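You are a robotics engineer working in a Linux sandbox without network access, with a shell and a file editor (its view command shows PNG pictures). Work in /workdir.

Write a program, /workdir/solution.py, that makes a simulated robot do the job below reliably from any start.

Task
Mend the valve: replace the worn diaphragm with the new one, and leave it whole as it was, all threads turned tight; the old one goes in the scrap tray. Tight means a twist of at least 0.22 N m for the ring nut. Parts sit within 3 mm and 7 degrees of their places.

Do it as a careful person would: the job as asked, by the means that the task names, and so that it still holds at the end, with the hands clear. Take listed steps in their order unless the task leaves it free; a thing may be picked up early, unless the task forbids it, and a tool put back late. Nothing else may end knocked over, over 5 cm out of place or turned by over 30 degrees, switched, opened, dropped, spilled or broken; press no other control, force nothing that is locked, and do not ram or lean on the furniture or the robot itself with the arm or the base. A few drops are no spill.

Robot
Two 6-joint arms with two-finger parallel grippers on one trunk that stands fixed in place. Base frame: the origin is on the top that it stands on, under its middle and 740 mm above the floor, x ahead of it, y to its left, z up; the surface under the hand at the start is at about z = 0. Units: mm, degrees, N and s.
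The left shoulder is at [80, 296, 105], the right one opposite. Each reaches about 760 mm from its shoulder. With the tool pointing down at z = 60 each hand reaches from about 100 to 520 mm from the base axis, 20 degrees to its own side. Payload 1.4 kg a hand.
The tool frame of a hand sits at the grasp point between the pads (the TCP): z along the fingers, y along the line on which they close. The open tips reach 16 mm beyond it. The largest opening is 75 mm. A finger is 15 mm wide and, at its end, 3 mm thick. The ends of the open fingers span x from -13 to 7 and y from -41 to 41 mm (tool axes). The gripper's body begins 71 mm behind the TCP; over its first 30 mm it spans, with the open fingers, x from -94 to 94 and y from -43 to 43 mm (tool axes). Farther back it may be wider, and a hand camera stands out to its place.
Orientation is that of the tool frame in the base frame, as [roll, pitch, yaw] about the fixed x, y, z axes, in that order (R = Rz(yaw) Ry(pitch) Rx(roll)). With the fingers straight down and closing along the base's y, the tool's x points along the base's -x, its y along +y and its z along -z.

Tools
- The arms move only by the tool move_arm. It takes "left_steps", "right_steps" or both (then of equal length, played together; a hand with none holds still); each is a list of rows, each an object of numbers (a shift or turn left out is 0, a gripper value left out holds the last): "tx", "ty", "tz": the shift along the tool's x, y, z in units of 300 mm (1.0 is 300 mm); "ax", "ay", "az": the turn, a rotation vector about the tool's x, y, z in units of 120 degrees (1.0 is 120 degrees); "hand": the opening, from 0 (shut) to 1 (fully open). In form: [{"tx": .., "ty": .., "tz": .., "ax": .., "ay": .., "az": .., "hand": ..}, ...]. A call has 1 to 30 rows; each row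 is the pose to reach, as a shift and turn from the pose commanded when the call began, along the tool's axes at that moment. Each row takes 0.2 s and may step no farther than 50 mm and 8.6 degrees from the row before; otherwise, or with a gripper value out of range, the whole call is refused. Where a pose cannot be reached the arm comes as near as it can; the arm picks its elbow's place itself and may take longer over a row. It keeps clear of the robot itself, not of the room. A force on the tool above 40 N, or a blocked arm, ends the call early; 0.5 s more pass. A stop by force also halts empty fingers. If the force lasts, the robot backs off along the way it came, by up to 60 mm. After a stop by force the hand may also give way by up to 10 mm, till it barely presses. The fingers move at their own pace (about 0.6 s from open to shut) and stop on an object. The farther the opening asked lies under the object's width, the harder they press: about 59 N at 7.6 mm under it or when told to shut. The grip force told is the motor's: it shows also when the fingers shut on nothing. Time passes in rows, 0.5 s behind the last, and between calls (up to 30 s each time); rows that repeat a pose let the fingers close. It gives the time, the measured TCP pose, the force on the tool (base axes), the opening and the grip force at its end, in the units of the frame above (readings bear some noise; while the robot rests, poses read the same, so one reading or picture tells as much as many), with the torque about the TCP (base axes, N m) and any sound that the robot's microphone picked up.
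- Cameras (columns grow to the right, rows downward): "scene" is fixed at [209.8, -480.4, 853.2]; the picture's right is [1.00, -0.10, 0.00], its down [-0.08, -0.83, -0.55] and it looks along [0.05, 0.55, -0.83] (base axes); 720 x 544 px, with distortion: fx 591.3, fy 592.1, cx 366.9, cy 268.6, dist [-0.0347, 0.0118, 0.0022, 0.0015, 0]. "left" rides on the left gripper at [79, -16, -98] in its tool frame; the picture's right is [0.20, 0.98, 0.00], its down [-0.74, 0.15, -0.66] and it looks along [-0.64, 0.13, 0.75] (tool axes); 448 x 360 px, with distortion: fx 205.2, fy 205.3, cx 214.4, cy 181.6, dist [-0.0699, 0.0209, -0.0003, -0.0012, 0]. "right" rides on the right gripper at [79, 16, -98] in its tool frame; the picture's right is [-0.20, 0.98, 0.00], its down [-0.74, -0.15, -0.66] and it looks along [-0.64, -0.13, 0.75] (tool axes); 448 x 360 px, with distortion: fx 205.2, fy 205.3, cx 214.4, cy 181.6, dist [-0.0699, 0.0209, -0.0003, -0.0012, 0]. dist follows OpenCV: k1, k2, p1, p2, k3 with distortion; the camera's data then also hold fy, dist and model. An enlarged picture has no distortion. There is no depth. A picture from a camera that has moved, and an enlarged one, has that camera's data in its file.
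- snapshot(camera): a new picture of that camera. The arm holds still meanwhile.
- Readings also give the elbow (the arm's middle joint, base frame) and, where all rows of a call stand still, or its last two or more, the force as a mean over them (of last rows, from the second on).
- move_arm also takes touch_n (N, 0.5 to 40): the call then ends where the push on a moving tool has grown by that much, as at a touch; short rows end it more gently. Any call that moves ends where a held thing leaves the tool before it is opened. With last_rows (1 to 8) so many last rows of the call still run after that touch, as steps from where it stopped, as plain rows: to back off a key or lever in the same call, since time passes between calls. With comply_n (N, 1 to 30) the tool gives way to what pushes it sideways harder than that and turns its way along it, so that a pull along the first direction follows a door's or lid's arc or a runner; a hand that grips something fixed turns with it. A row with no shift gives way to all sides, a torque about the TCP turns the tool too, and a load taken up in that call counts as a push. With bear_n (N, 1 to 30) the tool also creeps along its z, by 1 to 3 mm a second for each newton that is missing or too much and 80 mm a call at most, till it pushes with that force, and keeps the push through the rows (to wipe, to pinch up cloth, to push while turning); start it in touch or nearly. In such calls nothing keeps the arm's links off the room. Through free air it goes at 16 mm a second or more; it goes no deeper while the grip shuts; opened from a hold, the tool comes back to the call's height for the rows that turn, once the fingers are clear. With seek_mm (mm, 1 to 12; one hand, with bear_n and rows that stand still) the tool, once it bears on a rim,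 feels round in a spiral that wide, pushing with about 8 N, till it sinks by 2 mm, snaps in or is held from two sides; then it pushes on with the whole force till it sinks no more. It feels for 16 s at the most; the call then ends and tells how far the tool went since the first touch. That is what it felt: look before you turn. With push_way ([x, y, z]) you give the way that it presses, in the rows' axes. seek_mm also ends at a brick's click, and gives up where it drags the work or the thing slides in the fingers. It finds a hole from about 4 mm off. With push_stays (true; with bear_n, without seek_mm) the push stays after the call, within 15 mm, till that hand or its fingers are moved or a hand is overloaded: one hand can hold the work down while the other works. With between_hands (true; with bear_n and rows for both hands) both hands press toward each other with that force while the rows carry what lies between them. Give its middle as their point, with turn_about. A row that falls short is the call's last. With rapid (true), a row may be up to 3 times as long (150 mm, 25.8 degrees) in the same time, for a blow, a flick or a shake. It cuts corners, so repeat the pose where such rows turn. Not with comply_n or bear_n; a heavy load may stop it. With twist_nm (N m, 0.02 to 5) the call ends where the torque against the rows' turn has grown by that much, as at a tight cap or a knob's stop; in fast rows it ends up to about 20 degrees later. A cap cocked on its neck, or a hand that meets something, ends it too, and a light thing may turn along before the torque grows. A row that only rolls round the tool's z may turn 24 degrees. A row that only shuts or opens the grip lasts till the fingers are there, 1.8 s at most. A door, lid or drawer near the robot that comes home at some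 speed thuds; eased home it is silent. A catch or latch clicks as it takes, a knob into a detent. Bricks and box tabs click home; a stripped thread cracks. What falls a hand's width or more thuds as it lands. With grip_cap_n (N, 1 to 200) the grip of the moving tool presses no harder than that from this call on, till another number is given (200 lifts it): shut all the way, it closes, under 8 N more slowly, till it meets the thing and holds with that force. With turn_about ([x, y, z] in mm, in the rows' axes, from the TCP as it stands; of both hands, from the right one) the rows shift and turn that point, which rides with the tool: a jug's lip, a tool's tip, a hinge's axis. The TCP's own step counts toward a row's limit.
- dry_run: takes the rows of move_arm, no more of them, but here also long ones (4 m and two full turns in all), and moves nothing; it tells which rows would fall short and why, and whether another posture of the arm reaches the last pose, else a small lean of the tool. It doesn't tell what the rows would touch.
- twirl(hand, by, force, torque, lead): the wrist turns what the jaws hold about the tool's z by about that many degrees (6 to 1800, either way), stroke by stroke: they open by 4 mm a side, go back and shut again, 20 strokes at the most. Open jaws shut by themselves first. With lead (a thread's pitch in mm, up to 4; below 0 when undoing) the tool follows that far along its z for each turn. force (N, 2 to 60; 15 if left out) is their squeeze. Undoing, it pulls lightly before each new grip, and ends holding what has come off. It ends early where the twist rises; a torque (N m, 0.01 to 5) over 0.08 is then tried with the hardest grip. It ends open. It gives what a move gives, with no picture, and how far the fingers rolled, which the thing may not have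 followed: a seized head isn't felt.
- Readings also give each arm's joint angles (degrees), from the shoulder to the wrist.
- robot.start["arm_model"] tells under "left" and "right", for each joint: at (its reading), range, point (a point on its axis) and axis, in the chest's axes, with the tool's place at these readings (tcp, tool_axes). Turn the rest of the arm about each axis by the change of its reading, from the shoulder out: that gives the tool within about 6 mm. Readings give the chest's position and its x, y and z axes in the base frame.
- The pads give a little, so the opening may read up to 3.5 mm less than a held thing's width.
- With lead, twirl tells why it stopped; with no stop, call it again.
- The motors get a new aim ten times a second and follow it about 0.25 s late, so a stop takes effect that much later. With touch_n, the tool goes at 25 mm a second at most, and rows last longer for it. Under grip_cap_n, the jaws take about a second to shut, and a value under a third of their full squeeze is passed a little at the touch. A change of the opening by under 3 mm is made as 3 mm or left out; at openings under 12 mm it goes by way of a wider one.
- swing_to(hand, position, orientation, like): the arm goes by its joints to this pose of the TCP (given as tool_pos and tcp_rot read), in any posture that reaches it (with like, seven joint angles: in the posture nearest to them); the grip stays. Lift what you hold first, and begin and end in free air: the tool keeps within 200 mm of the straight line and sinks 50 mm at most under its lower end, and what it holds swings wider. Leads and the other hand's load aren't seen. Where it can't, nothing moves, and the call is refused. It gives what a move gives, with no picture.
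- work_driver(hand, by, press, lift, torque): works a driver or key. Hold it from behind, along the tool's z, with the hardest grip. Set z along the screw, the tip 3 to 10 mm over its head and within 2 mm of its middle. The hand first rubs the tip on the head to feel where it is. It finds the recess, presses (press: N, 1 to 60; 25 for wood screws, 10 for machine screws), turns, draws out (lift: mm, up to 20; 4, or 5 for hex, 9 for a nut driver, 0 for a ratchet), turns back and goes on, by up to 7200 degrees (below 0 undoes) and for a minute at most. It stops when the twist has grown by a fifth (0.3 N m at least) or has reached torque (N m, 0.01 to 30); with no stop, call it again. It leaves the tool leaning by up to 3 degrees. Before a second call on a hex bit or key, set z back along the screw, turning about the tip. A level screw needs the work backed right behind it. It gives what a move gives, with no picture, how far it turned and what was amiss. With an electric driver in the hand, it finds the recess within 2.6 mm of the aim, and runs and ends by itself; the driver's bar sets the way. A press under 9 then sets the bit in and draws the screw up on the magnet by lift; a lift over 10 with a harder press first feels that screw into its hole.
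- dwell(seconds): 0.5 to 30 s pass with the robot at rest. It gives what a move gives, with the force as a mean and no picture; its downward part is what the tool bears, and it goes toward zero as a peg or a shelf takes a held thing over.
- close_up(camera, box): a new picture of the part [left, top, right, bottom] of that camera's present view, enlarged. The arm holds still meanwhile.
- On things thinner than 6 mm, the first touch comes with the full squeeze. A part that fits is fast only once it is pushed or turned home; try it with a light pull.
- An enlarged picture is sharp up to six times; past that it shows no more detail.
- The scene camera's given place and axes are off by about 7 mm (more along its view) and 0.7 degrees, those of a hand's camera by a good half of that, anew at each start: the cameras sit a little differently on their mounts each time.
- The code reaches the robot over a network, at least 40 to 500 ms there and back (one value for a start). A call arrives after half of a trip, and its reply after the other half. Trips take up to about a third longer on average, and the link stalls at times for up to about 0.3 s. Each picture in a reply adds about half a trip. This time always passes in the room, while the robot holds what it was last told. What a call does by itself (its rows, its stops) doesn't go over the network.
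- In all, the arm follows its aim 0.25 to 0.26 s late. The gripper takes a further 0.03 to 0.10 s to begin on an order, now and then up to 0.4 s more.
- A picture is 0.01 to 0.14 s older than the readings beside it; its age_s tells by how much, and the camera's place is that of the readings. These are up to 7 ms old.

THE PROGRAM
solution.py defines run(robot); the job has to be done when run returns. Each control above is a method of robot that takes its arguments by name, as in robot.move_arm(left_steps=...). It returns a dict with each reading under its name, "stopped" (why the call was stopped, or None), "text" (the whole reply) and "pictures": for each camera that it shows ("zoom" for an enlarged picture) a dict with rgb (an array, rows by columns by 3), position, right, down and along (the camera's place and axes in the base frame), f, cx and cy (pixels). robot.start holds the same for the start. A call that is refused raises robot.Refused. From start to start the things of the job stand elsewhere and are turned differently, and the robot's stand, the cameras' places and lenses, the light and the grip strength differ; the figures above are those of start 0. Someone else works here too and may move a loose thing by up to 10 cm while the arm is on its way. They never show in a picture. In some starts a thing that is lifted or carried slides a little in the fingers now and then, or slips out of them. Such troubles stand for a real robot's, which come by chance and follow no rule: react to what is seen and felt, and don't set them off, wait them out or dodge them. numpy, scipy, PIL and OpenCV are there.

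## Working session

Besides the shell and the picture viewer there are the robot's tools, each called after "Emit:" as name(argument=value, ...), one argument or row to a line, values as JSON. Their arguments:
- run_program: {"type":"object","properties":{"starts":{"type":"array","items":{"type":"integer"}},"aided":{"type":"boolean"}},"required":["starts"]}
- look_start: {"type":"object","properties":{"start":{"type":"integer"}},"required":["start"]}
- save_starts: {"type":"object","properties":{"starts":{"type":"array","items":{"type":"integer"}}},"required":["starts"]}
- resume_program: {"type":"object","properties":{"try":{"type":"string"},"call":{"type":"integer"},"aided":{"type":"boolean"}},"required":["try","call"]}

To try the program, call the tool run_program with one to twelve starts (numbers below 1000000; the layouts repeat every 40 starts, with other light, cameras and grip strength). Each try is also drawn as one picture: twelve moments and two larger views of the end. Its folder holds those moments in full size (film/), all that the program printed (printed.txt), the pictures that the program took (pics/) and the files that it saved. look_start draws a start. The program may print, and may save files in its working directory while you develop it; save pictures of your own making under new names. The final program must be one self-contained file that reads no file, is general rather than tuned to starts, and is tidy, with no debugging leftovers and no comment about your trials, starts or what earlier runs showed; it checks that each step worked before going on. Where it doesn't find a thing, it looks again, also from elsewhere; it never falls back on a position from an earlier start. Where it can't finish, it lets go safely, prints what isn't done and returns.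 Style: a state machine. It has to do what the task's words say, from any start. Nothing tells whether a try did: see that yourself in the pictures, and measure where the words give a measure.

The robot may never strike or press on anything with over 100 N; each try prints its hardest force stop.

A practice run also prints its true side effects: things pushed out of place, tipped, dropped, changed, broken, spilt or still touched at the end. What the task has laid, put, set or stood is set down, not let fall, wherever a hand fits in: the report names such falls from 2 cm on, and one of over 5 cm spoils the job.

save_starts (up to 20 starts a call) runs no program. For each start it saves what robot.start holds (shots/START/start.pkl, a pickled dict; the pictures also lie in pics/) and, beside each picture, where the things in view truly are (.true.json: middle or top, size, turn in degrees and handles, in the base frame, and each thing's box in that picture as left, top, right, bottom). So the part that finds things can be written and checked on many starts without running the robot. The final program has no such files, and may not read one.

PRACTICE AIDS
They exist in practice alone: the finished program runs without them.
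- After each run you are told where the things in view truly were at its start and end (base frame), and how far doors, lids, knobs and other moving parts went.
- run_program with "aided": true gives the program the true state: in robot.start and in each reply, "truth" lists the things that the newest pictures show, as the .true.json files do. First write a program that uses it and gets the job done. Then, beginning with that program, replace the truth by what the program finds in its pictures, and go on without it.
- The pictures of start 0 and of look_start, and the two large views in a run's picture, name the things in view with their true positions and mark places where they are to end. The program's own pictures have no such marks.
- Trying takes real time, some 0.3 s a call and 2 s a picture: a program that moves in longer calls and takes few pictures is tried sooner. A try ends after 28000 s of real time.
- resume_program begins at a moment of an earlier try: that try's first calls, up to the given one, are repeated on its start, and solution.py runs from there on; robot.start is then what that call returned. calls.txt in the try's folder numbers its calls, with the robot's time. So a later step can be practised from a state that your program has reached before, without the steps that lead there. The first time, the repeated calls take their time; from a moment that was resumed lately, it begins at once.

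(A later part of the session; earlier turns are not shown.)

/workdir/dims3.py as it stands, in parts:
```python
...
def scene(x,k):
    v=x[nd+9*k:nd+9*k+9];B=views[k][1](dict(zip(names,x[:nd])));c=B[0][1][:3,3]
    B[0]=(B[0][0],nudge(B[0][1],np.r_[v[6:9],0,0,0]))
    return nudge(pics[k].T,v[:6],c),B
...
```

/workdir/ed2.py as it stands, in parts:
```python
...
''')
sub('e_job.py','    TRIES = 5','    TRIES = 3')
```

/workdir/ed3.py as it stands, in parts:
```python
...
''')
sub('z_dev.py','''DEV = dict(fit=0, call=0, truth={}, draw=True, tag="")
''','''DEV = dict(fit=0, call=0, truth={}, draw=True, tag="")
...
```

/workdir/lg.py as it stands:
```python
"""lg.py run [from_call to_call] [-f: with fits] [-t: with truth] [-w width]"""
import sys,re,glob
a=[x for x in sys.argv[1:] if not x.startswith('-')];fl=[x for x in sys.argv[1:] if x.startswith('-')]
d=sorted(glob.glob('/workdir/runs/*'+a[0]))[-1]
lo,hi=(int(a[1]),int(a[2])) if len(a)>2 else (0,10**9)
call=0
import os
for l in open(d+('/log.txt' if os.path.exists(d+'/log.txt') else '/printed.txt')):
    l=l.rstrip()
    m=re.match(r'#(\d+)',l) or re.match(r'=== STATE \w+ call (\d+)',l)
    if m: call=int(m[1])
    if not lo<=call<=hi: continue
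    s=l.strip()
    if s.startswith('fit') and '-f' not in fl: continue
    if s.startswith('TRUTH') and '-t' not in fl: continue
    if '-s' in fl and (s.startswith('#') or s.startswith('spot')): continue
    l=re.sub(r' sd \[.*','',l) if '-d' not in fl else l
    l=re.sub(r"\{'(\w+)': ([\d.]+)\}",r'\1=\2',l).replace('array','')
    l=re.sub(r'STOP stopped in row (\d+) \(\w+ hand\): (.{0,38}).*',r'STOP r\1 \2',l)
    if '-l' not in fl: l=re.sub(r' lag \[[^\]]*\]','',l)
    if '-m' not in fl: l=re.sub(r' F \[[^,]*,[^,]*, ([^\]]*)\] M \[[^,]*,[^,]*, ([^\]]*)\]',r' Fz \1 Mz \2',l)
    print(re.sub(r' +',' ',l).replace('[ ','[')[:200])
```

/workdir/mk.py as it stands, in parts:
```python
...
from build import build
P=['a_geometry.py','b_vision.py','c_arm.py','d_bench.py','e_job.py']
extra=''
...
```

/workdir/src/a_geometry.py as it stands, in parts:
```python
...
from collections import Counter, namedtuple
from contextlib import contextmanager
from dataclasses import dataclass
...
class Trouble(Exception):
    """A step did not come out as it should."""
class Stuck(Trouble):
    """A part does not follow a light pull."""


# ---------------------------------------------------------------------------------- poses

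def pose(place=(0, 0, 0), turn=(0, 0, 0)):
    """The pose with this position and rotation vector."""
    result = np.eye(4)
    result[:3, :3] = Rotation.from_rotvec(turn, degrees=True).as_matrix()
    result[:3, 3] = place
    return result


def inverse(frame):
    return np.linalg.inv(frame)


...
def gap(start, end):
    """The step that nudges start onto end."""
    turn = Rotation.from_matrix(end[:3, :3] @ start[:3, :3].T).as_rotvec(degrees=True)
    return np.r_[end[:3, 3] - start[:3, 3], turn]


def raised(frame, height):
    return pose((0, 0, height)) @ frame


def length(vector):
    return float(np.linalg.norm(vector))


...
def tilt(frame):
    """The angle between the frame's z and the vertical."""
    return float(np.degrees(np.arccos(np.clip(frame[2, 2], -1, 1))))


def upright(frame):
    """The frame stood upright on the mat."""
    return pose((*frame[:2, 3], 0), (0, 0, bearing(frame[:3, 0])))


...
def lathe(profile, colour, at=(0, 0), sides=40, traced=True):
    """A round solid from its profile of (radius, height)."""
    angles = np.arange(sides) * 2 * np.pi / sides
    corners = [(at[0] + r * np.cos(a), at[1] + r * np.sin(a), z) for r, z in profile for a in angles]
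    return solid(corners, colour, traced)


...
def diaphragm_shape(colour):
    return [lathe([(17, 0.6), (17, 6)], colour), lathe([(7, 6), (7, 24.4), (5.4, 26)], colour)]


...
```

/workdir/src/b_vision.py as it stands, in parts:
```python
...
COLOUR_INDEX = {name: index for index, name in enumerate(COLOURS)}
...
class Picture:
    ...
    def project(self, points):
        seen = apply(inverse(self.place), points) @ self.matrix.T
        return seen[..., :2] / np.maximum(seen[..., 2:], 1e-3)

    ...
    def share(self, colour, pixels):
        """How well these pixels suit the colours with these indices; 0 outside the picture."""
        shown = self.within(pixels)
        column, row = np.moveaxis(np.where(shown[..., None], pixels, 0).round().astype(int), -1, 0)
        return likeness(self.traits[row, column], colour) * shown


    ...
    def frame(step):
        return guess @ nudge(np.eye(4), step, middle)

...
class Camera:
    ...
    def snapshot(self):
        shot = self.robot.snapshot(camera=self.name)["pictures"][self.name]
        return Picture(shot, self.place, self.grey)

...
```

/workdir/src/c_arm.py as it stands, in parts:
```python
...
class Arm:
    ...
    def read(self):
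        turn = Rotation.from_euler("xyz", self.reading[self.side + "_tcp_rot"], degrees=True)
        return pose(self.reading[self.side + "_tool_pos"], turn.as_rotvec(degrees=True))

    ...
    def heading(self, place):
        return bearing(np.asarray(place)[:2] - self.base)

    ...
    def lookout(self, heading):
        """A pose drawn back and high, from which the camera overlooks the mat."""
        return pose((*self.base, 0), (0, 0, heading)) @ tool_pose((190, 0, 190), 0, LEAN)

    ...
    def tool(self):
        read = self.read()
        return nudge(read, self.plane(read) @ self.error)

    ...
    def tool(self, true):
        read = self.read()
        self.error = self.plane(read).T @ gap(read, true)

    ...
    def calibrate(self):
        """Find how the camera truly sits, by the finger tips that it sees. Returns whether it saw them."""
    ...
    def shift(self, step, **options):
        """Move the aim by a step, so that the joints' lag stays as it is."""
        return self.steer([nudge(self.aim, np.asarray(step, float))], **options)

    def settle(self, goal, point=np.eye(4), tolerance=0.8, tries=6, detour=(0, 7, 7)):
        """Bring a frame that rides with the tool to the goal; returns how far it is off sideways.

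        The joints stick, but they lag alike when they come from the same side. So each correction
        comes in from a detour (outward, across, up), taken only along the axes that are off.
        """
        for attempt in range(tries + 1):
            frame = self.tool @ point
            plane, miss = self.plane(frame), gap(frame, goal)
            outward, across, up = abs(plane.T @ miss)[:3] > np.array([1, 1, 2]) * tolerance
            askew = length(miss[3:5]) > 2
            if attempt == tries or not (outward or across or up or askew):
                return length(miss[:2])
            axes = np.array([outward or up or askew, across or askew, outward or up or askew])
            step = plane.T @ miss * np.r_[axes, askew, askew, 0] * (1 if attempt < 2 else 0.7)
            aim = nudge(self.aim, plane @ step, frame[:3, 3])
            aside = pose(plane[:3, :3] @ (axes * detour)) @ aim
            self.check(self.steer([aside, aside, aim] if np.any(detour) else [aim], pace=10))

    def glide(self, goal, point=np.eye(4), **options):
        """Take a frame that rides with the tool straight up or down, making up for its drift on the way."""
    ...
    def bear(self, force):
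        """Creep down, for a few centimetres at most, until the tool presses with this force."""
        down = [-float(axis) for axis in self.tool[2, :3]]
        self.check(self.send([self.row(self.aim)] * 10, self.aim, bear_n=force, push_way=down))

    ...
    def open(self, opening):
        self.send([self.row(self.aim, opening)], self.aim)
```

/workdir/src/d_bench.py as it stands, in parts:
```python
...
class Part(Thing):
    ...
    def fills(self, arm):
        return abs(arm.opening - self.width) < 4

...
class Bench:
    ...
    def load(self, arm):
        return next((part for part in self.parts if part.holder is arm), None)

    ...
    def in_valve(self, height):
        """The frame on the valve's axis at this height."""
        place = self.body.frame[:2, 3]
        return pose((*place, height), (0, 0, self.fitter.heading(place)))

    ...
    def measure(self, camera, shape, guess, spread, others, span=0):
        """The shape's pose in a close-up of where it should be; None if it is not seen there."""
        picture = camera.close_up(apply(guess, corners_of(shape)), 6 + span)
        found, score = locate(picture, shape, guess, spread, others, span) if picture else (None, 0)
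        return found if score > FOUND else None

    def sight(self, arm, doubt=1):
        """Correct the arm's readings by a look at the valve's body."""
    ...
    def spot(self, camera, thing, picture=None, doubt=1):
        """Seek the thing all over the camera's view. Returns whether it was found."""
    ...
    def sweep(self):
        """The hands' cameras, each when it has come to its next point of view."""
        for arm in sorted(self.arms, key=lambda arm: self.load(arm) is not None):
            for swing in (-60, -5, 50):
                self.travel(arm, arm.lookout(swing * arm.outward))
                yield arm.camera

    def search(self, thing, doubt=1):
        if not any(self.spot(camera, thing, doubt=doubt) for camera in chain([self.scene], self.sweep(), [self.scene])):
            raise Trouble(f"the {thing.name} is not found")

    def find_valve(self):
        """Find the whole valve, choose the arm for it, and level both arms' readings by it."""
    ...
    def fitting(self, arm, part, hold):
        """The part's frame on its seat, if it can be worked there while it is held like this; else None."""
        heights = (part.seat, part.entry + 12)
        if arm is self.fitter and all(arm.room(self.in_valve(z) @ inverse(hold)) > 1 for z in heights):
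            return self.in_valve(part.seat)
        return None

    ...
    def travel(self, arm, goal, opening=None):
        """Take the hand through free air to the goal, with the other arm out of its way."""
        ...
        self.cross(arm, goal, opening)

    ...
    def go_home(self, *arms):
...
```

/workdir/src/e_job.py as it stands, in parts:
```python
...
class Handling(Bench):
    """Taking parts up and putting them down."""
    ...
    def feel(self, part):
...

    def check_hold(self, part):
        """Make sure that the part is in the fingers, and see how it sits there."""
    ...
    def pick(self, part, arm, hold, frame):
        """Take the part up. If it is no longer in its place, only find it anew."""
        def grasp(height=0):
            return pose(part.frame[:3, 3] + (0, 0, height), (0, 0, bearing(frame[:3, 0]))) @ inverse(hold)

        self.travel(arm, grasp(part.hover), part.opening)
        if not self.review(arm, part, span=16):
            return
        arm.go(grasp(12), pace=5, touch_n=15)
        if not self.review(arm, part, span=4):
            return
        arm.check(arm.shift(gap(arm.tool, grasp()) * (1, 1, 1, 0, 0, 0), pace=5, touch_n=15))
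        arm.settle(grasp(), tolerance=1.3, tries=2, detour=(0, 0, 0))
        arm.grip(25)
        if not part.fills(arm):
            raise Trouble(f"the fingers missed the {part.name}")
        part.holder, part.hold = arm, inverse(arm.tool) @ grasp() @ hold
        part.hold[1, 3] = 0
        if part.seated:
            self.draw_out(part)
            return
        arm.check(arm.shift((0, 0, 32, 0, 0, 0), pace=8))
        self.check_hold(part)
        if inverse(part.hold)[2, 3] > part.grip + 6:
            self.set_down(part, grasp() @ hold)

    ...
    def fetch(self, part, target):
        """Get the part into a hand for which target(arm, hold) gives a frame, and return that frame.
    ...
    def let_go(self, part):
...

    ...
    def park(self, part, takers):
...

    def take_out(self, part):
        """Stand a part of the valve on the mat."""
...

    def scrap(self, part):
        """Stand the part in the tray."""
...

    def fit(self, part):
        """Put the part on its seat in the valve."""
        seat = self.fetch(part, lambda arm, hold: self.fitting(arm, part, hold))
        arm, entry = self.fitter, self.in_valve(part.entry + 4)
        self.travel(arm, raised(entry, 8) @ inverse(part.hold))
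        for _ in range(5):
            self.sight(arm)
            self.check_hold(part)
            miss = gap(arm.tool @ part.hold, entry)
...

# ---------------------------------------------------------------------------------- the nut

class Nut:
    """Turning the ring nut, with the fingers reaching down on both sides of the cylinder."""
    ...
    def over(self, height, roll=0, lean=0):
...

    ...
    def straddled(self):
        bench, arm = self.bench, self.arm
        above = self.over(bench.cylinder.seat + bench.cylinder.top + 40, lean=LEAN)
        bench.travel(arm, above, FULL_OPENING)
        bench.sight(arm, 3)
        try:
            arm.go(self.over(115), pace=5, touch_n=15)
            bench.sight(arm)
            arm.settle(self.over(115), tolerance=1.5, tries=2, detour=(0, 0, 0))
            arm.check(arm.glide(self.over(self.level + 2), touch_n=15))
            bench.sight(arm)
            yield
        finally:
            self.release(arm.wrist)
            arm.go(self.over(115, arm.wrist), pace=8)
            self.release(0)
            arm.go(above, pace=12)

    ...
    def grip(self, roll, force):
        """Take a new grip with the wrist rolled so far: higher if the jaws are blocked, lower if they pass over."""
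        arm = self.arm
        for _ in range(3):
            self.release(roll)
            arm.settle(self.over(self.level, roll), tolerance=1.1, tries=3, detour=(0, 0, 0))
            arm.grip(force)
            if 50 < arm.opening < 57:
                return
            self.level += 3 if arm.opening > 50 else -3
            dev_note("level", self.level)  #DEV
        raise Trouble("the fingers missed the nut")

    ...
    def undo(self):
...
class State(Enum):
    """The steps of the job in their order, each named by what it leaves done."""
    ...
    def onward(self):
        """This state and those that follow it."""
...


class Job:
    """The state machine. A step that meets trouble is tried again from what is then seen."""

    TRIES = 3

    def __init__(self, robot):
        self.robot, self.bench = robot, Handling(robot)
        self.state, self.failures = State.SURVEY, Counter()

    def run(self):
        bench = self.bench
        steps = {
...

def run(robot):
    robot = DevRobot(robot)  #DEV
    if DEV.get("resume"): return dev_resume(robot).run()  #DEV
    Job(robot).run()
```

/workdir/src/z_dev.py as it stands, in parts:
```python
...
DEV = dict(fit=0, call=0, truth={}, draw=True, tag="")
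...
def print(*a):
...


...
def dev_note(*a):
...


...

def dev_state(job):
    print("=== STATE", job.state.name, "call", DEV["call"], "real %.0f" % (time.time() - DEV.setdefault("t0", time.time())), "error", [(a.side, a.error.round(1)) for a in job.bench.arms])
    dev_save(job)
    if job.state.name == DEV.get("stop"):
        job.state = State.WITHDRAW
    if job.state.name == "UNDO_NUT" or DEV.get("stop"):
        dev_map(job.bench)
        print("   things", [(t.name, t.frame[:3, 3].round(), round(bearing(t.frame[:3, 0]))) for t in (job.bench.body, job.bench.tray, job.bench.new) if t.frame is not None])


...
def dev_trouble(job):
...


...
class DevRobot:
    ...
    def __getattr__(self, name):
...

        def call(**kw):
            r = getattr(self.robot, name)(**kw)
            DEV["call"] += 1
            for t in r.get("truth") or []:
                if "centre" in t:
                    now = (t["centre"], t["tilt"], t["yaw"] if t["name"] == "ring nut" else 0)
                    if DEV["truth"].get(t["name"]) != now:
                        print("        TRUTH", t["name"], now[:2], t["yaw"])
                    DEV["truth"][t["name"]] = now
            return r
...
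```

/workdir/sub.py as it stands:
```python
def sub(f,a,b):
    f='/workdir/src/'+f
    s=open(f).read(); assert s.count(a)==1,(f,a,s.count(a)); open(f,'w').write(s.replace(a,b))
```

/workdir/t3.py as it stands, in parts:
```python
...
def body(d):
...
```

```bash
cd /workdir; cp -r src src_ctx6; cat > /tmp/e.py <<'E'
from sub import sub
f='a_geometry.py'
sub(f,'lathe([(17, 0.6), (17, 6)], colour)','lathe([(16.8, 0.9), (16.8, 6)], colour)')
sub(f,'from contextlib import contextmanager','from contextlib import contextmanager, suppress')
f='c_arm.py'
sub(f,'def settle(self, goal, point=np.eye(4), tolerance=0.8, tries=6, detour=(0, 7, 7)):','def settle(self, goal, tolerances, point=np.eye(4), tries=3, detour=(0, 0, 0)):')
sub(f,'''to the goal; returns how far it is off sideways.
''','''to the goal, within tolerances sideways and in height.
''')
sub(f,'''        for attempt in range(tries + 1):
''','''        for attempt in range(tries):
''')
sub(f,'''> np.array([1, 1, 2]) * tolerance''','''> np.repeat(tolerances, (2, 1))''')
sub(f,'''            if attempt == tries or not (outward or across or up or askew):
                return length(miss[:2])
''','''            if not (outward or across or up or askew):
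                return
''')
sub(f,'''So each correction
        comes in from a detour''','''So a fine
        correction comes in from a detour''')
f='e_job.py'
sub(f,'arm.settle(grasp(), tolerance=1.3, tries=2, detour=(0, 0, 0))','arm.settle(grasp(), (1.3, 2.6), tries=2)')
sub(f,'arm.settle(self.over(115), tolerance=1.5, tries=2, detour=(0, 0, 0))','arm.settle(self.over(115), (1.5, 4), tries=2)')
sub(f,'arm.settle(self.over(self.level, roll), tolerance=1.1, tries=3, detour=(0, 0, 0))','arm.settle(self.over(self.level, roll), (1.3, 2.2))')
s=open('src/'+f).read()
a=s.index('    def fit(self, part):');b=s.index('\n\n# ---------------------------------------------------------------------------------- the nut')
s=s[:a]+'''    def line_up(self, part, entry):
        """Bring the held part to this frame over the valve, by looks at both."""
        arm = part.holder
        for _ in range(5):
            self.sight(arm)
            self.check_hold(part)
            miss = gap(arm.tool @ part.hold, entry)
            if length(miss[:2]) < 1 and abs(miss[2]) < 3.5 and length(miss[3:5]) < 2.5:
                return
            arm.settle(entry, (0.8, 3), part.hold, tries=6, detour=(0, 7, 7))

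    def fit(self, part):
        """Put the part on its seat in the valve. If it catches on the rim, draw it back and aim anew."""
        seat = self.fetch(part, lambda arm, hold: self.fitting(arm, part, hold))
        arm, entry = self.fitter, self.in_valve(part.entry + 5)
        self.travel(arm, raised(entry, 7) @ inverse(part.hold))
        allowance = np.eye(4)
        for _ in range(4):
            self.line_up(part, allowance @ entry)
            if not arm.glide(allowance @ seat, part.hold, touch_n=12):
                arm.bear(4)
            self.sight(arm)
            self.feel(part)
            miss = gap(arm.tool @ part.hold, seat)
            dev_note("seated miss", miss)  #DEV
            if abs(miss[2]) < 2.5 and length(miss[:2]) < 5:
                break
            allowance = pose((*np.clip(0.7 * miss[:2], -1.5, 1.5), 0))
            arm.glide(raised(entry, 7), part.hold)
        else:
            raise Trouble(f"the {part.name} does not go home")
        self.let_go(part)
        self.seat(part)
        self.sight(arm)
        found = self.measure(arm.camera, part.shape, part.frame, (2, 2, 3, 3, 3, 0.01), self.around(part), 4)
        dev_note("released", None if found is None else gap(part.frame, found))  #DEV
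        if found is not None and (found[2, 3] > part.seat + 4 or tilt(found) > 7):
            part.frame = found
            raise Trouble(f"the {part.name} sits askew")

    # ---- after trouble

    def free_hands(self):
        """Open and raise each hand that holds no part. A part that has left its hand counts as lost."""
        for arm in self.arms:
            part = self.load(arm)
            if part and not part.fills(arm):
                part.frame, part.holder, part.seated = None, None, False
            if not self.load(arm) and arm.tool[2, 3] < 160:
                arm.open(arm.opening + 14)
                arm.shift((0, 0, 170 - arm.tool[2, 3], 0, 0, 0), pace=12)

    def look_in_valve(self, part):
        """Seek the part on its seat or on the rim above it."""
        arm = self.fitter
        self.travel(arm, arm.lookout(arm.heading(self.body.frame[:3, 3])))
        self.sight(arm, 3)
        for height in (part.seat, (part.seat + part.entry) / 2, part.entry):
            found = self.measure(arm.camera, part.shape, self.in_valve(height), (4, 4, 6, 10, 10, 0.01),
                                 self.around(part), span=12)
            if found is not None:
                part.frame, part.seated = found, True
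                return
        raise Trouble(f"the {part.name} is not found")

    def take_stock(self):
        """Seek each part that is lost, or in whose place the scene camera shows nothing but mat."""
        picture = self.scene.snapshot()
        around = np.array([(x, y, 10) for x, y in product(range(-30, 31, 4), repeat=2)])
        for part in self.parts:
            if part.frame is not None and not part.holder:
                mat = picture.share(COLOUR_INDEX["mat"], picture.project(part.frame[:3, 3] + around)) > 0.3
                dev_note("stock", part.name, round(mat.mean(), 2))  #DEV
                part.frame = part.frame if part.seated or mat.mean() < 0.96 else None
            if part.frame is None and not self.seek(part, doubt=2):
                self.look_in_valve(part)

    def empty_hands(self):
        """Set down what is held: on a free spot, or else right where it is."""
        for part in self.parts:
            with suppress(Trouble):
                if part.holder:
                    self.park(part, [])
            with suppress(Trouble):
                if part.holder:
                    part.holder.glide(upright(part.holder.tool @ part.hold), part.hold, touch_n=12)
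                    self.let_go(part)
'''+s[b:]
a=s.index('    TRIES = 3');b=s.index('def run(robot):')
s=s[:a]+'''    TRIES = 5

    def __init__(self, robot):
        self.bench, self.troubles = Handling(robot), (Trouble, robot.Refused)
        self.state, self.failures = State.SURVEY, Counter()

    def run(self):
        while self.state is not State.DONE:
            dev_state(self)  #DEV
            try:
                self.step()
                print("Done:", self.state.value)
                self.state = self.state.onward()[1]
            except self.troubles as trouble:
                print("Trouble:", trouble)
                dev_trouble(self)  #DEV
                self.state = self.recover(trouble)

    def step(self):
        bench = self.bench
        if self.state not in (State.SURVEY, State.WITHDRAW):
            bench.take_stock()
        {
            State.SURVEY: self.survey,
            State.UNDO_NUT: lambda: Nut(bench).undo(),
            State.LIFT_CYLINDER: lambda: bench.take_out(bench.cylinder),
            State.LIFT_PISTON: lambda: bench.take_out(bench.piston),
            State.SCRAP_DIAPHRAGM: lambda: bench.scrap(bench.worn),
            State.FIT_DIAPHRAGM: lambda: bench.fit(bench.new),
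            State.FIT_PISTON: lambda: bench.fit(bench.piston),
            State.FIT_CYLINDER: lambda: bench.fit(bench.cylinder),
            State.TIGHTEN_NUT: self.tighten,
            State.WITHDRAW: lambda: bench.go_home(*bench.arms),
        }[self.state]()

    def survey(self):
        bench = self.bench
        bench.go_home(*bench.arms)
        for arm in bench.arms:
            if not arm.calibrate():
                bench.travel(arm, arm.lookout(0))
                if not arm.calibrate():
                    raise Trouble(f"the {arm.side} camera does not show its fingers")
        bench.find_valve()
        bench.survey()

    def tighten(self):
        nut = Nut(self.bench)
        if not nut.tighten():
            nut.undo()
            raise Jammed("the nut jammed before it was down")

    def recover(self, trouble):
        """Free the hands, and return the state to go on with."""
        self.failures[self.state] += 1
        with suppress(*self.troubles):
            self.bench.free_hands()
        if self.failures[self.state] >= self.TRIES:
            self.give_up()
            return State.DONE
        if isinstance(trouble, Stuck) and self.state is State.LIFT_CYLINDER:
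            return State.UNDO_NUT
        return State.FIT_CYLINDER if isinstance(trouble, Jammed) else self.state

    def give_up(self):
        bench = self.bench
        for action in (bench.empty_hands, bench.free_hands, lambda: bench.go_home(*bench.arms)):
            with suppress(*self.troubles):
                action()
        print("Not done:", "; ".join(state.value for state in self.state.onward()[:-1]))


'''+s[b:]
open('src/'+f,'w').write(s)
sub('a_geometry.py','''    """A part does not follow a light pull."""
''','''    """A part does not follow a light pull."""


class Jammed(Trouble):
    """The nut got tight before it was down."""
''')
sub('d_bench.py','''    def search(self, thing, doubt=1):
        if not any(self.spot(camera, thing, doubt=doubt) for camera in chain([self.scene], self.sweep(), [self.scene])):
            raise Trouble''','''    def seek(self, thing, doubt=1):
        """Seek the thing from all points of view. Returns whether it was found."""
        return any(self.spot(camera, thing, doubt=doubt) for camera in chain([self.scene], self.sweep(), [self.scene]))

    def search(self, thing, doubt=1):
        if not self.seek(thing, doubt):
            raise Trouble''')
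sub('z_dev.py','''        def call(**kw):
            r = getattr(self.robot, name)(**kw)
''','''        def call(**kw):
            r = (dev_inject(self.robot, kw) if name == "move_arm" and DEV.get("inject") else None) or getattr(self.robot, name)(**kw)
''')
sub('z_dev.py','''def dev_state(job):
''','''def dev_state(job):
    DEV["job"] = job
''')
open('drop.py','w').write('''
DEV["inject"] = True


def dev_inject(robot, kw):
    job = DEV["job"]
    rng = DEV.setdefault("rng", np.random.default_rng(int(robot.start["pictures"]["scene"]["rgb"].sum())))
    side = "left" if "left_steps" in kw else "right"
    arm = next(a for a in job.bench.arms if a.side == side)
    part, rows = job.bench.load(arm), kw[side + "_steps"]
    if not part or set(kw) - {side + "_steps"} or not part.fills(arm):
        return None
    left = DEV.setdefault("way", {}).setdefault(job.state.name, rng.uniform(20, 330))
    places = np.array([(0, 0, 0)] + [(r["tx"], r["ty"], r["tz"]) for r in rows]) * 300
    run = np.cumsum(np.linalg.norm(np.diff(places, axis=0), axis=1))
    DEV["way"][job.state.name] -= run[-1]
    if not 0 < left <= run[-1]:
        return None
    k = int(np.searchsorted(run, left))
    rows = rows[:k] + [{**r, "hand": (part.width + 5) / 75} for r in rows[k:k + 2]]
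    robot.move_arm(**{side + "_steps": rows})
    r = robot.move_arm(**{side + "_steps": [{"hand": 0.05}]})
    DEV["call"] += 1
    builtins.print("DROP", job.state.name, int(left))
    print("DROP", job.state.name, part.name, r[side + "_tool_pos"], "valve", job.bench.body.frame[:2, 3].round())
    return {**r, "stopped": "the held thing left the tool"}
''')
E
python3 /tmp/e.py && python3 mk.py nodraw extra=drop.py; grep -n "settle(" src/*.py | cut -c1-140
```

```text
src/c_arm.py:160:    def settle(self, goal, tolerances, point=np.eye(4), tries=3, detour=(0, 0, 0)):
src/e_job.py:62:        arm.settle(grasp(), (1.3, 2.6), tries=2)
src/e_job.py:165:            arm.settle(entry, (0.8, 3), part.hold, tries=6, detour=(0, 7, 7))
src/e_job.py:270:            arm.settle(self.over(115), (1.5, 4), tries=2)
src/e_job.py:295:            arm.settle(self.over(self.level, roll), (1.3, 2.2))
```

Emit:
run_program(
  starts=[161,162,163,165,166,167,169,170,171,173,174,175],
  aided=true,
)

```text
start 161: the program ran to its end; ended at 476 s after 323 calls; force stops 0; side effects: none; picture: runs/027_start161/film.png
truly, at the start (base frame, mm): new diaphragm middle [240.0, -72.0, 13.0], turned -49.0 degrees; air cylinder middle [310.0, 100.0, 107.0], turned -90.0 degrees; ring nut middle [310.0, 100.0, 72.0], turned -90.0 degrees; scrap tray top [309.0, -184.0, 4.0], turned -15.0 degrees; scrap tray middle [309.0, -184.0, 16.0], turned -15.0 degrees; leaflet middle [638.0, -16.0, 133.0], turned -103.0 degrees
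truly, at the end (base frame, mm): new diaphragm middle [310.0, 101.0, 75.0], turned 33.0 degrees; return spring middle [128.0, 603.0, 10.0], turned -75.0 degrees; air cylinder middle [218.0, 77.0, 37.0], turned -104.0 degrees; ring nut middle [219.0, 78.0, 9.0], turned -14.0 degrees; scrap tray middle [309.0, -184.0, 16.0], turned -15.0 degrees
DROP LIFT_CYLINDER 158
#121 Trouble: the left arm was stopped: the held thing left the tool
DROP SCRAP_DIAPHRAGM 1
#159 Trouble: the left arm was stopped: the held thing left the tool
DROP FIT_DIAPHRAGM 2
#193 Trouble: the left arm was stopped: the held thing left the tool
DROP FIT_PISTON 181
#223 Trouble: the left arm was stopped: the held thing left the tool
#249 Trouble: the piston is not found
#273 Trouble: the piston is not found
#297 Trouble: the piston is not found
#321 Trouble: the piston is not found
#323 Not done: piston and spring fitted; air cylinder fitted; ring nut tight; hands clear

start 162: the program ran to its end; ended at 343 s after 248 calls; force stops 0; side effects: none; picture: runs/027_start162/film.png
truly, at the start (base frame, mm): new diaphragm middle [424.0, -264.0, 13.0], turned 122.0 degrees; air cylinder middle [310.0, -150.0, 107.0], turned -90.0 degrees; ring nut middle [310.0, -150.0, 72.0], turned -90.0 degrees; scrap tray top [370.0, -480.0, 4.0], turned -90.0 degrees; scrap tray middle [370.0, -480.0, 16.0], turned -90.0 degrees; leaflet middle [617.0, -185.0, 133.0], turned -86.0 degrees
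truly, at the end (base frame, mm): new diaphragm middle [424.0, -264.0, 13.0], turned 122.0 degrees; valve piston middle [309.0, -150.0, 91.0], turned -91.0 degrees; return spring middle [309.0, -150.0, 112.0], turned -90.0 degrees; air cylinder middle [178.0, -121.0, 25.0], turned -91.0 degrees; ring nut middle [178.0, -121.0, 27.0], turned 164.0 degrees; worn diaphragm middle [309.0, -150.0, 75.0], turned -91.0 degrees; scrap tray top [370.0, -480.0, 4.0], turned -90.0 degrees; scrap tray middle [370.0, -480.0, 16.0], turned -90.0 degrees
DROP LIFT_CYLINDER 66
#118 Trouble: the right arm was stopped: the held thing left the tool
#152 Trouble: the air cylinder is not found
#184 Trouble: the air cylinder is not found
#215 Trouble: the air cylinder is not found
#246 Trouble: the air cylinder is not found
#248 Not done: air cylinder taken off; piston and spring taken out; worn diaphragm in the scrap tray; new diaphragm

start 163: the program ran to its end; ended at 447 s after 395 calls; force stops 0; side effects: none; picture: runs/027_start163/film.png
truly, at the start (base frame, mm): new diaphragm middle [217.0, -481.0, 13.0], turned -56.0 degrees; air cylinder middle [260.0, -200.0, 107.0], turned -90.0 degrees; ring nut middle [260.0, -200.0, 72.0], turned -90.0 degrees; scrap tray top [303.0, -357.0, 4.0], turned 147.0 degrees; scrap tray middle [303.0, -357.0, 16.0], turned 147.0 degrees; leaflet middle [537.0, -268.0, 133.0], turned -90.0 degrees
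truly, at the end (base frame, mm): new diaphragm middle [260.0, -200.0, 75.0], turned 19.0 degrees; valve piston middle [260.0, -200.0, 91.0], turned -88.0 degrees; return spring middle [343.0, -176.0, 22.0], turned -68.0 degrees; air cylinder middle [342.0, -174.0, 30.0], turned -77.0 degrees; ring nut middle [350.0, -178.0, 9.0], turned -156.0 degrees; worn diaphragm middle [306.0, -358.0, 17.0], turned -129.0 degrees; scrap tray top [303.0, -357.0, 4.0], turned 147.0 degrees; scrap tray middle [303.0, -357.0, 16.0], turned 147.0 degrees; leaflet middle [537.0, -268.0, 133.0], turned -90.0 degrees
DROP LIFT_CYLINDER 2
#127 Trouble: the right arm was stopped: the held thing left the tool
DROP LIFT_PISTON 19
#148 Trouble: the right arm was stopped: the held thing left the tool
DROP FIT_DIAPHRAGM 42
#187 Trouble: the right arm was stopped: the held thing left the tool
DROP FIT_PISTON 7
#236 Trouble: the right arm was stopped: the held thing left the tool
#243 Trouble: the piston is not seen in the fingers
#249 Trouble: the piston is not seen in the fingers
DROP FIT_CYLINDER 209
#278 Trouble: the right arm was stopped: the held thing left the tool
#307 Trouble: the air cylinder is not found
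#335 Trouble: the air cylinder is not found
#364 Trouble: the air cylinder is not found
#393 Trouble: the air cylinder is not found
#395 Not done: air cylinder fitted; ring nut tight; hands clear

start 165: the program ran to its end; ended at 294 s after 223 calls; force stops 0; side effects: dv spring on the floor; picture: runs/027_start165/film.png
truly, at the start (base frame, mm): new diaphragm middle [291.0, -360.0, 13.0], turned -79.0 degrees; air cylinder middle [310.0, -150.0, 107.0], turned -90.0 degrees; ring nut middle [310.0, -150.0, 72.0], turned -90.0 degrees; scrap tray top [370.0, -480.0, 4.0], turned -90.0 degrees; leaflet middle [519.0, -116.0, 133.0], turned -84.0 degrees; scrap tray middle [370.0, -480.0, 16.0], turned -90.0 degrees
truly, at the end (base frame, mm): new diaphragm middle [291.0, -360.0, 13.0], turned -79.0 degrees; valve piston middle [309.0, -150.0, 91.0], turned -89.0 degrees; air cylinder middle [232.0, -47.0, 30.0], turned 79.0 degrees; ring nut middle [232.0, -38.0, 9.0], turned -6.0 degrees; worn diaphragm middle [310.0, -150.0, 75.0], turned -90.0 degrees; scrap tray top [370.0, -480.0, 4.0], turned -90.0 degrees; scrap tray middle [370.0, -480.0, 16.0], turned -90.0 degrees
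#125 Trouble: the air cylinder is not seen in the fingers
DROP LIFT_CYLINDER 125
#129 Trouble: the right arm was stopped: the held thing left the tool
#161 Trouble: the air cylinder is not found
#191 Trouble: the air cylinder is not found
#221 Trouble: the air cylinder is not found
#223 Not done: air cylinder taken off; piston and spring taken out; worn diaphragm in the scrap tray; new diaphragm

start 166: the program ran to its end; ended at 492 s after 475 calls; force stops 0; side effects: none; picture: runs/027_start166/film.png
truly, at the start (base frame, mm): new diaphragm middle [173.0, -31.0, 13.0], turned -64.0 degrees; air cylinder middle [160.0, -150.0, 107.0], turned -90.0 degrees; ring nut middle [160.0, -150.0, 72.0], turned -90.0 degrees; scrap tray top [220.0, -480.0, 4.0], turned -90.0 degrees; leaflet middle [448.0, -116.0, 133.0], turned -102.0 degrees; scrap tray middle [220.0, -480.0, 16.0], turned -90.0 degrees
truly, at the end (base frame, mm): new diaphragm middle [160.0, -150.0, 75.0], turned -53.0 degrees; valve piston middle [145.0, -69.0, 15.0], turned -75.0 degrees; return spring middle [163.0, -98.0, 18.0], turned 145.0 degrees; air cylinder middle [257.0, -55.0, 37.0], turned -135.0 degrees; ring nut middle [256.0, -55.0, 9.0], turned -52.0 degrees; worn diaphragm middle [217.0, -482.0, 17.0], turned -145.0 degrees; scrap tray top [220.0, -480.0, 4.0], turned -90.0 degrees; scrap tray middle [220.0, -480.0, 16.0], turned -90.0 degrees
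DROP LIFT_PISTON 119
#136 Trouble: the right arm was stopped: the held thing left the tool
DROP SCRAP_DIAPHRAGM 282
#155 Trouble: the right arm was stopped: the held thing left the tool
DROP FIT_DIAPHRAGM 7
#202 Trouble: the right arm was stopped: the held thing left the tool
#300 Trouble: the piston could not be fetched
#342 Trouble: the piston could not be fetched
#397 Trouble: the piston could not be fetched
#433 Trouble: the piston could not be fetched
#470 Trouble: the piston could not be fetched
#475 Not done: piston and spring fitted; air cylinder fitted; ring nut tight; hands clear

start 167: the program ran to its end; ended at 361 s after 296 calls; force stops 0; side effects: none; picture: runs/027_start167/film.png
truly, at the start (base frame, mm): air cylinder middle [310.0, 200.0, 107.0], turned -90.0 degrees; ring nut middle [310.0, 200.0, 72.0], turned -90.0 degrees; scrap tray top [370.0, -130.0, 4.0], turned -90.0 degrees; scrap tray middle [370.0, -130.0, 16.0], turned -90.0 degrees; leaflet middle [610.0, 89.0, 133.0], turned -95.0 degrees
truly, at the end (base frame, mm): valve piston middle [208.0, 65.0, 15.0], turned -126.0 degrees; return spring middle [208.0, 65.0, 36.0], turned -127.0 degrees; air cylinder middle [321.0, 356.0, 37.0], turned -56.0 degrees; ring nut middle [322.0, 356.0, 9.0], turned 33.0 degrees; scrap tray middle [370.0, -130.0, 16.0], turned -90.0 degrees
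DROP SCRAP_DIAPHRAGM 160
#164 Trouble: the left arm was stopped: the held thing left the tool
#198 Trouble: the worn diaphragm is not found
#230 Trouble: the worn diaphragm is not found
#262 Trouble: the worn diaphragm is not found
#294 Trouble: the worn diaphragm is not found
#296 Not done: worn diaphragm in the scrap tray; new diaphragm fitted; piston and spring fitted; air cylinder fitte

start 169: the program ran to its end; ended at 415 s after 254 calls; force stops 0; side effects: none; picture: runs/027_start169/film.png
truly, at the start (base frame, mm): new diaphragm middle [285.0, -277.0, 13.0], turned 99.0 degrees; air cylinder middle [210.0, -100.0, 107.0], turned -90.0 degrees; ring nut middle [210.0, -100.0, 72.0], turned -90.0 degrees; scrap tray top [270.0, -430.0, 4.0], turned -90.0 degrees; scrap tray middle [270.0, -430.0, 16.0], turned -90.0 degrees; leaflet middle [509.0, -42.0, 133.0], turned -72.0 degrees
truly, at the end (base frame, mm): new diaphragm middle [285.0, -277.0, 13.0], turned 99.0 degrees; valve piston middle [210.0, -101.0, 91.0], turned -90.0 degrees; return spring middle [210.0, -101.0, 112.0], turned -90.0 degrees; air cylinder middle [173.0, 55.0, 23.0], turned 52.0 degrees; ring nut middle [175.0, 42.0, 27.0], turned 1.0 degrees; worn diaphragm middle [210.0, -100.0, 75.0], turned -90.0 degrees; scrap tray top [270.0, -430.0, 4.0], turned -90.0 degrees; scrap tray middle [270.0, -430.0, 16.0], turned -90.0 degrees
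DROP LIFT_CYLINDER 56
#119 Trouble: the right arm was stopped: the held thing left the tool
#152 Trouble: the air cylinder is not found
#185 Trouble: the air cylinder is not found
#219 Trouble: the air cylinder is not found
#252 Trouble: the air cylinder is not found
#254 Not done: air cylinder taken off; piston and spring taken out; worn diaphragm in the scrap tray; new diaphragm

start 170: the program ran to its end; ended at 281 s after 191 calls; force stops 0; side effects: none; picture: runs/027_start170/film.png
truly, at the start (base frame, mm): new diaphragm middle [290.0, -225.0, 13.0], turned 112.0 degrees; air cylinder middle [310.0, -100.0, 107.0], turned -90.0 degrees; ring nut middle [310.0, -100.0, 72.0], turned -90.0 degrees; scrap tray top [370.0, -430.0, 4.0], turned -90.0 degrees; scrap tray middle [370.0, -430.0, 16.0], turned -90.0 degrees; leaflet middle [513.0, -94.0, 133.0], turned -95.0 degrees
truly, at the end (base frame, mm): new diaphragm middle [290.0, -225.0, 13.0], turned 112.0 degrees; air cylinder middle [311.0, -100.0, 107.0], turned -87.0 degrees; ring nut middle [310.0, -100.0, 78.0], turned -3.0 degrees; scrap tray top [370.0, -430.0, 4.0], turned -90.0 degrees; scrap tray middle [370.0, -430.0, 16.0], turned -90.0 degrees
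#120 Trouble: the air cylinder has left the fingers
#133 Trouble: the fingers missed the piston
#146 Trouble: the fingers missed the piston
#159 Trouble: the fingers missed the piston
#172 Trouble: the fingers missed the piston
#185 Trouble: the fingers missed the piston
#191 Not done: piston and spring taken out; worn diaphragm in the scrap tray; new diaphragm fitted; piston and spri

start 171: the program ran to its end; ended at 385 s after 228 calls; force stops 0; side effects: none; picture: runs/027_start171/film.png
truly, at the start (base frame, mm): new diaphragm middle [242.0, 14.0, 13.0], turned 103.0 degrees; air cylinder middle [310.0, 100.0, 107.0], turned -90.0 degrees; ring nut middle [310.0, 100.0, 72.0], turned -90.0 degrees; scrap tray top [346.0, -145.0, 4.0], turned -135.0 degrees; leaflet middle [486.0, 184.0, 133.0], turned -89.0 degrees; scrap tray middle [346.0, -145.0, 16.0], turned -135.0 degrees
truly, at the end (base frame, mm): air cylinder middle [152.0, 83.0, 37.0], turned -117.0 degrees; ring nut middle [153.0, 83.0, 9.0], turned -27.0 degrees; leaflet middle [486.0, 184.0, 133.0], turned -89.0 degrees
DROP LIFT_CYLINDER 219
#118 Trouble: the left arm was stopped: the held thing left the tool
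#136 Trouble: the piston has left the fingers
#159 Trouble: the piston is not found
#181 Trouble: the piston is not found
#204 Trouble: the piston is not found
#226 Trouble: the piston is not found
#228 Not done: piston and spring taken out; worn diaphragm in the scrap tray; new diaphragm fitted; piston and spri

start 173: the program ran to its end; ended at 303 s after 230 calls; force stops 0; side effects: none; picture: runs/027_start173/film.png
truly, at the start (base frame, mm): new diaphragm middle [190.0, -147.0, 13.0], turned 153.0 degrees; air cylinder middle [310.0, -200.0, 107.0], turned -90.0 degrees; ring nut middle [310.0, -200.0, 72.0], turned -90.0 degrees; scrap tray top [255.0, -334.0, 4.0], turned 151.0 degrees; leaflet middle [543.0, -218.0, 133.0], turned -70.0 degrees; scrap tray middle [255.0, -334.0, 16.0], turned 151.0 degrees
truly, at the end (base frame, mm): new diaphragm middle [190.0, -147.0, 13.0], turned 153.0 degrees; valve piston middle [288.0, -318.0, 19.0], turned -120.0 degrees; return spring middle [289.0, -319.0, 40.0], turned -116.0 degrees; air cylinder middle [227.0, -34.0, 37.0], turned -39.0 degrees; ring nut middle [227.0, -35.0, 9.0], turned 29.0 degrees; worn diaphragm middle [309.0, -200.0, 75.0], turned -90.0 degrees; scrap tray top [255.0, -334.0, 4.0], turned 151.0 degrees; scrap tray middle [255.0, -334.0, 16.0], turned 151.0 degrees; leaflet middle [543.0, -218.0, 133.0], turned -70.0 degrees
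DROP LIFT_PISTON 138
#140 Trouble: the right arm was stopped: the held thing left the tool
#163 Trouble: the piston is not found
#184 Trouble: the piston is not found
#206 Trouble: the piston is not found
#228 Trouble: the piston is not found
#230 Not done: piston and spring taken out; worn diaphragm in the scrap tray; new diaphragm fitted; piston and spri

start 174: the program ran to its end; ended at 964 s after 899 calls; force stops 0; side effects: none; picture: runs/027_start174/film.png
truly, at the start (base frame, mm): new diaphragm middle [139.0, -24.0, 13.0], turned 77.0 degrees; air cylinder middle [310.0, 100.0, 107.0], turned -90.0 degrees; ring nut middle [310.0, 100.0, 72.0], turned -90.0 degrees; scrap tray top [372.0, -62.0, 4.0], turned -97.0 degrees; leaflet middle [584.0, 187.0, 133.0], turned -80.0 degrees; scrap tray middle [372.0, -62.0, 16.0], turned -97.0 degrees
truly, at the end (base frame, mm): new diaphragm middle [240.0, 60.0, 13.0], turned 98.0 degrees; valve piston middle [310.0, 254.0, 15.0], turned -61.0 degrees; return spring middle [309.0, 254.0, 36.0], turned -60.0 degrees; air cylinder middle [201.0, 103.0, 37.0], turned -107.0 degrees; ring nut middle [200.0, 104.0, 9.0], turned -15.0 degrees; worn diaphragm middle [373.0, -64.0, 17.0], turned -99.0 degrees; scrap tray top [372.0, -62.0, 4.0], turned -97.0 degrees
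DROP LIFT_CYLINDER 162
#126 Trouble: the left arm was stopped: the held thing left the tool
DROP SCRAP_DIAPHRAGM 71
#163 Trouble: the left arm was stopped: the held thing left the tool
DROP FIT_DIAPHRAGM 175
#203 Trouble: the left arm was stopped: the held thing left the tool
#398 Trouble: the new diaphragm could not be fetched
#578 Trouble: the new diaphragm could not be fetched
#756 Trouble: the new diaphragm could not be fetched
#897 Trouble: the new diaphragm could not be fetched
#899 Not done: new diaphragm fitted; piston and spring fitted; air cylinder fitted; ring nut tight; hands clear

start 175: the program ran to its end; ended at 417 s after 237 calls; force stops 0; side effects: none; picture: runs/027_start175/film.png
truly, at the start (base frame, mm): new diaphragm middle [214.0, -334.0, 13.0], turned 165.0 degrees; air cylinder middle [260.0, -200.0, 107.0], turned -90.0 degrees; ring nut middle [260.0, -200.0, 72.0], turned -90.0 degrees; scrap tray top [347.0, -311.0, 4.0], turned 116.0 degrees; scrap tray middle [347.0, -311.0, 16.0], turned 116.0 degrees; leaflet middle [537.0, -104.0, 133.0], turned -90.0 degrees
truly, at the end (base frame, mm): new diaphragm middle [214.0, -334.0, 13.0], turned 165.0 degrees; valve piston middle [260.0, -200.0, 91.0], turned -90.0 degrees; return spring middle [260.0, -201.0, 112.0], turned -90.0 degrees; ring nut middle [232.0, -76.0, 27.0], turned 13.0 degrees; worn diaphragm middle [260.0, -200.0, 75.0], turned -90.0 degrees; scrap tray top [347.0, -311.0, 4.0], turned 116.0 degrees; scrap tray middle [347.0, -311.0, 16.0], turned 116.0 degrees
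DROP LIFT_CYLINDER 38
#123 Trouble: the right arm was stopped: the held thing left the tool
#151 Trouble: the air cylinder is not found
#179 Trouble: the air cylinder is not found
#207 Trouble: the air cylinder is not found
#235 Trouble: the air cylinder is not found
#237 Not done: air cylinder taken off; piston and spring taken out; worn diaphragm in the scrap tray; new diaphragm
```

```bash
cd /workdir; python3 lg.py 027_start165 116 129 -t | cut -c1-170; echo; python3 lg.py 027_start170 112 127 -t | cut -c1-170; echo; python3 lg.py 027_start171 124 140 -t | cut -c1-170
```

```text
#117 [178] r go<pick<fetch n13 touch_n=15: at [305.7 -150. 124.3] Fz 2.5 Mz -0.01 w 65.4 g 0.1
#119 [180] r shift<pick<fetch n3 touch_n=15: at [305.3 -152.2 110. ] Fz 2.7 Mz -0.05 w 65.4 g 0.0
 TRUTH air cylinder ([310.0, -151.0, 107.0], 0) -91.0
#120 [182] r grip<pick<fetch n1 grip_cap_n=25: at [305.3 -152.9 109.4] Fz 1.2 Mz -0.01 w 36.0 g 20.4
 TRUTH air cylinder ([309.0, -151.0, 120.0], 0) -91.0
 TRUTH ring nut ([310.0, -150.0, 85.0], 0) -1.0
#121 [184] r shift<glide<draw_out n5 touch_n=20: at [304.5 -152.9 122. ] Fz -2.8 Mz -0.01 w 36.0 g 21.0
 TRUTH air cylinder ([310.0, -151.0, 113.0], 0) -90.0
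 TRUTH ring nut ([310.0, -150.0, 78.0], 0) -1.0
#122 [186] r shift<glide<draw_out n6 touch_n=20: at [303.6 -153.5 142.4] Fz -3.8 Mz 0.01 w 36.3 g 22.2
 TRUTH air cylinder ([311.0, -151.0, 139.0], 1) -90.0
 TRUTH ring nut ([311.0, -149.0, 104.0], 1) -1.0
#123 [188] r shift<glide<draw_out n6 touch_n=20: at [304.4 -152.9 167.7] Fz -3.9 Mz 0.0 w 36.3 g 22.7
 TRUTH air cylinder ([311.0, -151.0, 155.0], 1) -90.0
 TRUTH ring nut ([311.0, -149.0, 120.0], 1) -1.0
#124 [190] r shift<glide<draw_out n5 touch_n=20: at [304.9 -153.4 184.4] Fz -5.6 Mz -0.02 w 36.3 g 22.5
 TRUTH valve piston ([309.0, -151.0, 91.0], 0) -90.0
 TRUTH worn diaphragm ([310.0, -150.0, 75.0], 0) -90.0
 note hold [0.19 0.21 0.18 0.3 ] [-8.21 -0.12 -7.94 -0.23 5.02 0. ]
Trouble: the air cylinder is not seen in the fingers
=== STATE LIFT_CYLINDER call 126 real 391 error [('right', ([0.2, -0.1, 1.1, -3.4, -0.3, 0.1])), ('left', ([-0. , 0. , -0.5, -0.1, -0.2, 0. ]))]
 note stock worn diaphragm 0.14
 note stock new diaphragm 0.64
 note stock piston 0.22
DROP LIFT_CYLINDER air cylinder [211.6, -104.4, 117.6] valve [308. -150.]
 TRUTH valve piston ([309.0, -150.0, 91.0], 0) -89.0
 TRUTH air cylinder ([232.0, -47.0, 30.0], 135) 79.0
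 TRUTH ring nut ([232.0, -38.0, 9.0], 180) -6.0
#129 [196] r go<cross<travel n11 : at [211.8 -104.3 118.7] Fz 1.1 Mz 0.0 w 7.2 g 0.1 STOP the held thing left the tool ['heard: thud']
Trouble: the right arm was stopped: the held thing left the tool

#112 [180] r go<cross<travel n2 : at [310.9 -97.9 185.7] Fz 1.5 Mz -0.05 w 65.1 g 0.0
#114 [184] r go<pick<fetch n13 touch_n=15: at [312.2 -96.9 124.4] Fz 2.6 Mz 0.04 w 65.1 g 0.0
#116 [186] r shift<pick<fetch n3 touch_n=15: at [308.3 -98.3 109.2] Fz 1.0 Mz -0.01 w 65.1 g 0.1
#117 [189] r grip<pick<fetch n1 grip_cap_n=25: at [307.8 -97.9 109.4] Fz -0.2 Mz 0.01 w 36.1 g 22.7
 TRUTH air cylinder ([310.0, -101.0, 121.0], 0) -89.0
 TRUTH ring nut ([310.0, -100.0, 86.0], 0) 1.0
#118 [190] r shift<glide<draw_out n5 touch_n=20: at [307.8 -97.9 123.6] Fz -3.2 Mz 0.05 w 36.1 g 22.8
 TRUTH air cylinder ([308.0, -101.0, 142.0], 0) -89.0
 TRUTH ring nut ([308.0, -101.0, 107.0], 0) 1.0
#119 [192] r shift<glide<draw_out n6 touch_n=20: at [306.2 -98.7 144.8] Fz -4.0 Mz 0.02 w 36.1 g 22.7
 TRUTH air cylinder ([310.0, -101.0, 107.0], 0) -86.0
 TRUTH ring nut ([310.0, -100.0, 78.0], 0) 0.0
#120 [195] r shift<glide<draw_out n5 touch_n=20: at [308.3 -98.1 168.2] Fz 1.3 Mz 0.05 w 17.8 g 0.1 STOP r5 the held thing left the tool; the comm
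Trouble: the air cylinder has left the fingers
=== STATE LIFT_CYLINDER call 121 real 421 error [('right', ([0.3, 2.9, -2.9, 2.4, 1.4, 0.3])), ('left', ([-0. , -0. , -1. , 1.2, -1. , 0. ]))]
 note stock worn diaphragm 0.25
 note stock new diaphragm 0.69
 note stock piston 0.3
 spot scene air cylinder [341. -172. -0.] -> (([339.6, -175.7, 0.6]), 1.1, 0) score 0.55
Done: air cylinder taken off
=== STATE LIFT_PISTON call 124 real 430 error [('right', ([0.3, 2.9, -2.9, 2.4, 1.4, 0.3])), ('left', ([-0. , -0. , -1. , 1.2, -1. , 0. ]))]
 note stock worn diaphragm 0.25
 note stock new diaphragm 0.69
 note stock piston 0.3
 note stock air cylinder 0.07
#126 [198] r go<cross<travel n2 : at [308.7 -98.5 168.1] Fz -1.3 Mz -0.02 w 49.8 g 0.0

=== STATE LIFT_PISTON call 124 real 458 error [('left', ([0.2, -5.3, -0.8, -0. , 0.4, 0. ])), ('right', ([0. , 0. , -0.1, -2.5, 0.6, 0. ]))]
 note stock worn diaphragm 0.2
 note stock new diaphragm 0.0
 note stock piston 0.26
 note stock air cylinder 0.14
#126 [223] l go<cross<travel n9 : at [301.4 96.1 167.2] Fz -2.8 Mz 0.01 w 49.9 g 0.0
#128 [228] l go<pick<fetch n12 touch_n=15: at [304.3 93.5 109.7] Fz 1.6 Mz 0.02 w 49.9 g 0.0
#130 [230] l shift<pick<fetch n3 touch_n=15: at [305.1 95.1 96.2] Fz 3.0 Mz 0.01 w 49.9 g 0.0
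 TRUTH valve piston ([310.0, 102.0, 91.0], 0) -90.0
 TRUTH return spring ([310.0, 102.0, 112.0], 0) -90.0
 TRUTH worn diaphragm ([310.0, 101.0, 75.0], 0) -90.0
#131 [232] l grip<pick<fetch n1 grip_cap_n=25: at [305.3 95.9 95.8] Fz 0.5 Mz -0.03 w 27.6 g 25.0
 TRUTH valve piston ([308.0, 103.0, 95.0], 0) -90.0
 TRUTH return spring ([308.0, 103.0, 116.0], 0) -90.0
 TRUTH worn diaphragm ([309.0, 102.0, 78.0], 10) -92.0
#132 [234] l shift<glide<draw_out n4 touch_n=20: at [304.1 97.3 100.4] Fz -3.4 Mz 0.02 w 27.6 g 25.1
 TRUTH valve piston ([309.0, 102.0, 102.0], 0) -92.0
 TRUTH return spring ([310.0, 101.0, 123.0], 0) -91.0
 TRUTH worn diaphragm ([310.0, 101.0, 75.0], 0) -91.0
#133 [236] l shift<glide<draw_out n5 touch_n=20: at [303.8 96.6 119.2] Fz -4.6 Mz -0.06 w 26.9 g 22.5
 TRUTH valve piston ([310.0, 101.0, 103.0], 0) -92.0
 TRUTH return spring ([310.0, 100.0, 124.0], 0) -91.0
 note hold [0.09 0.09 0.48 0.88] [1.21 -0.1 -11.79 -0.28 -0.03 -0. ]
 TRUTH valve piston ([310.0, 98.0, 91.0], 0) -92.0
 TRUTH return spring ([312.0, 97.0, 113.0], 9) -97.0
 TRUTH worn diaphragm ([310.0, 99.0, 75.0], 0) -92.0
#135 [238] l go<cross<travel n1 : at [302.8 97.2 135.1] Fz -2.8 Mz -0.01 w 28.1 g 0.1
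 TRUTH valve piston ([308.0, -153.0, 14.0], 90) 132.0
 TRUTH return spring ([151.0, -52.0, 43.0], 1) 170.0
 TRUTH worn diaphragm ([267.0, -58.0, 12.0], 118) 141.0
#136 [243] l go<cross<travel n24 : at [147. -56.3 71. ] Fz 0.8 Mz 0.05 w 19.6 g 22.9
Trouble: the piston has left the fingers
 TRUTH return spring ([150.0, -52.0, 43.0], 1) 170.0
 TRUTH return spring ([190.0, -38.0, 10.0], 90) 110.0
#138 [245] l open<free_hands<recover n1 : at [146. -56.2 71. ] Fz -1.2 Mz 0.03 w 33.6 g 0.1
#139 [248] l shift<free_hands<recover n9 : at [146.4 -54.7 171.1] Fz -3.5 Mz -0.01 w 33.6 g 0.0
=== STATE LIFT_PISTON call 139 real 514 error [('left', ([0.4, -6.9, -0.6, -0.1, 0.5, -0.3])), ('right', ([0. , 0. , -0.1, -2.5, 0.6, 0. ]))]
 note stock worn diaphragm 0.08
 note stock new diaphragm 0.0
```

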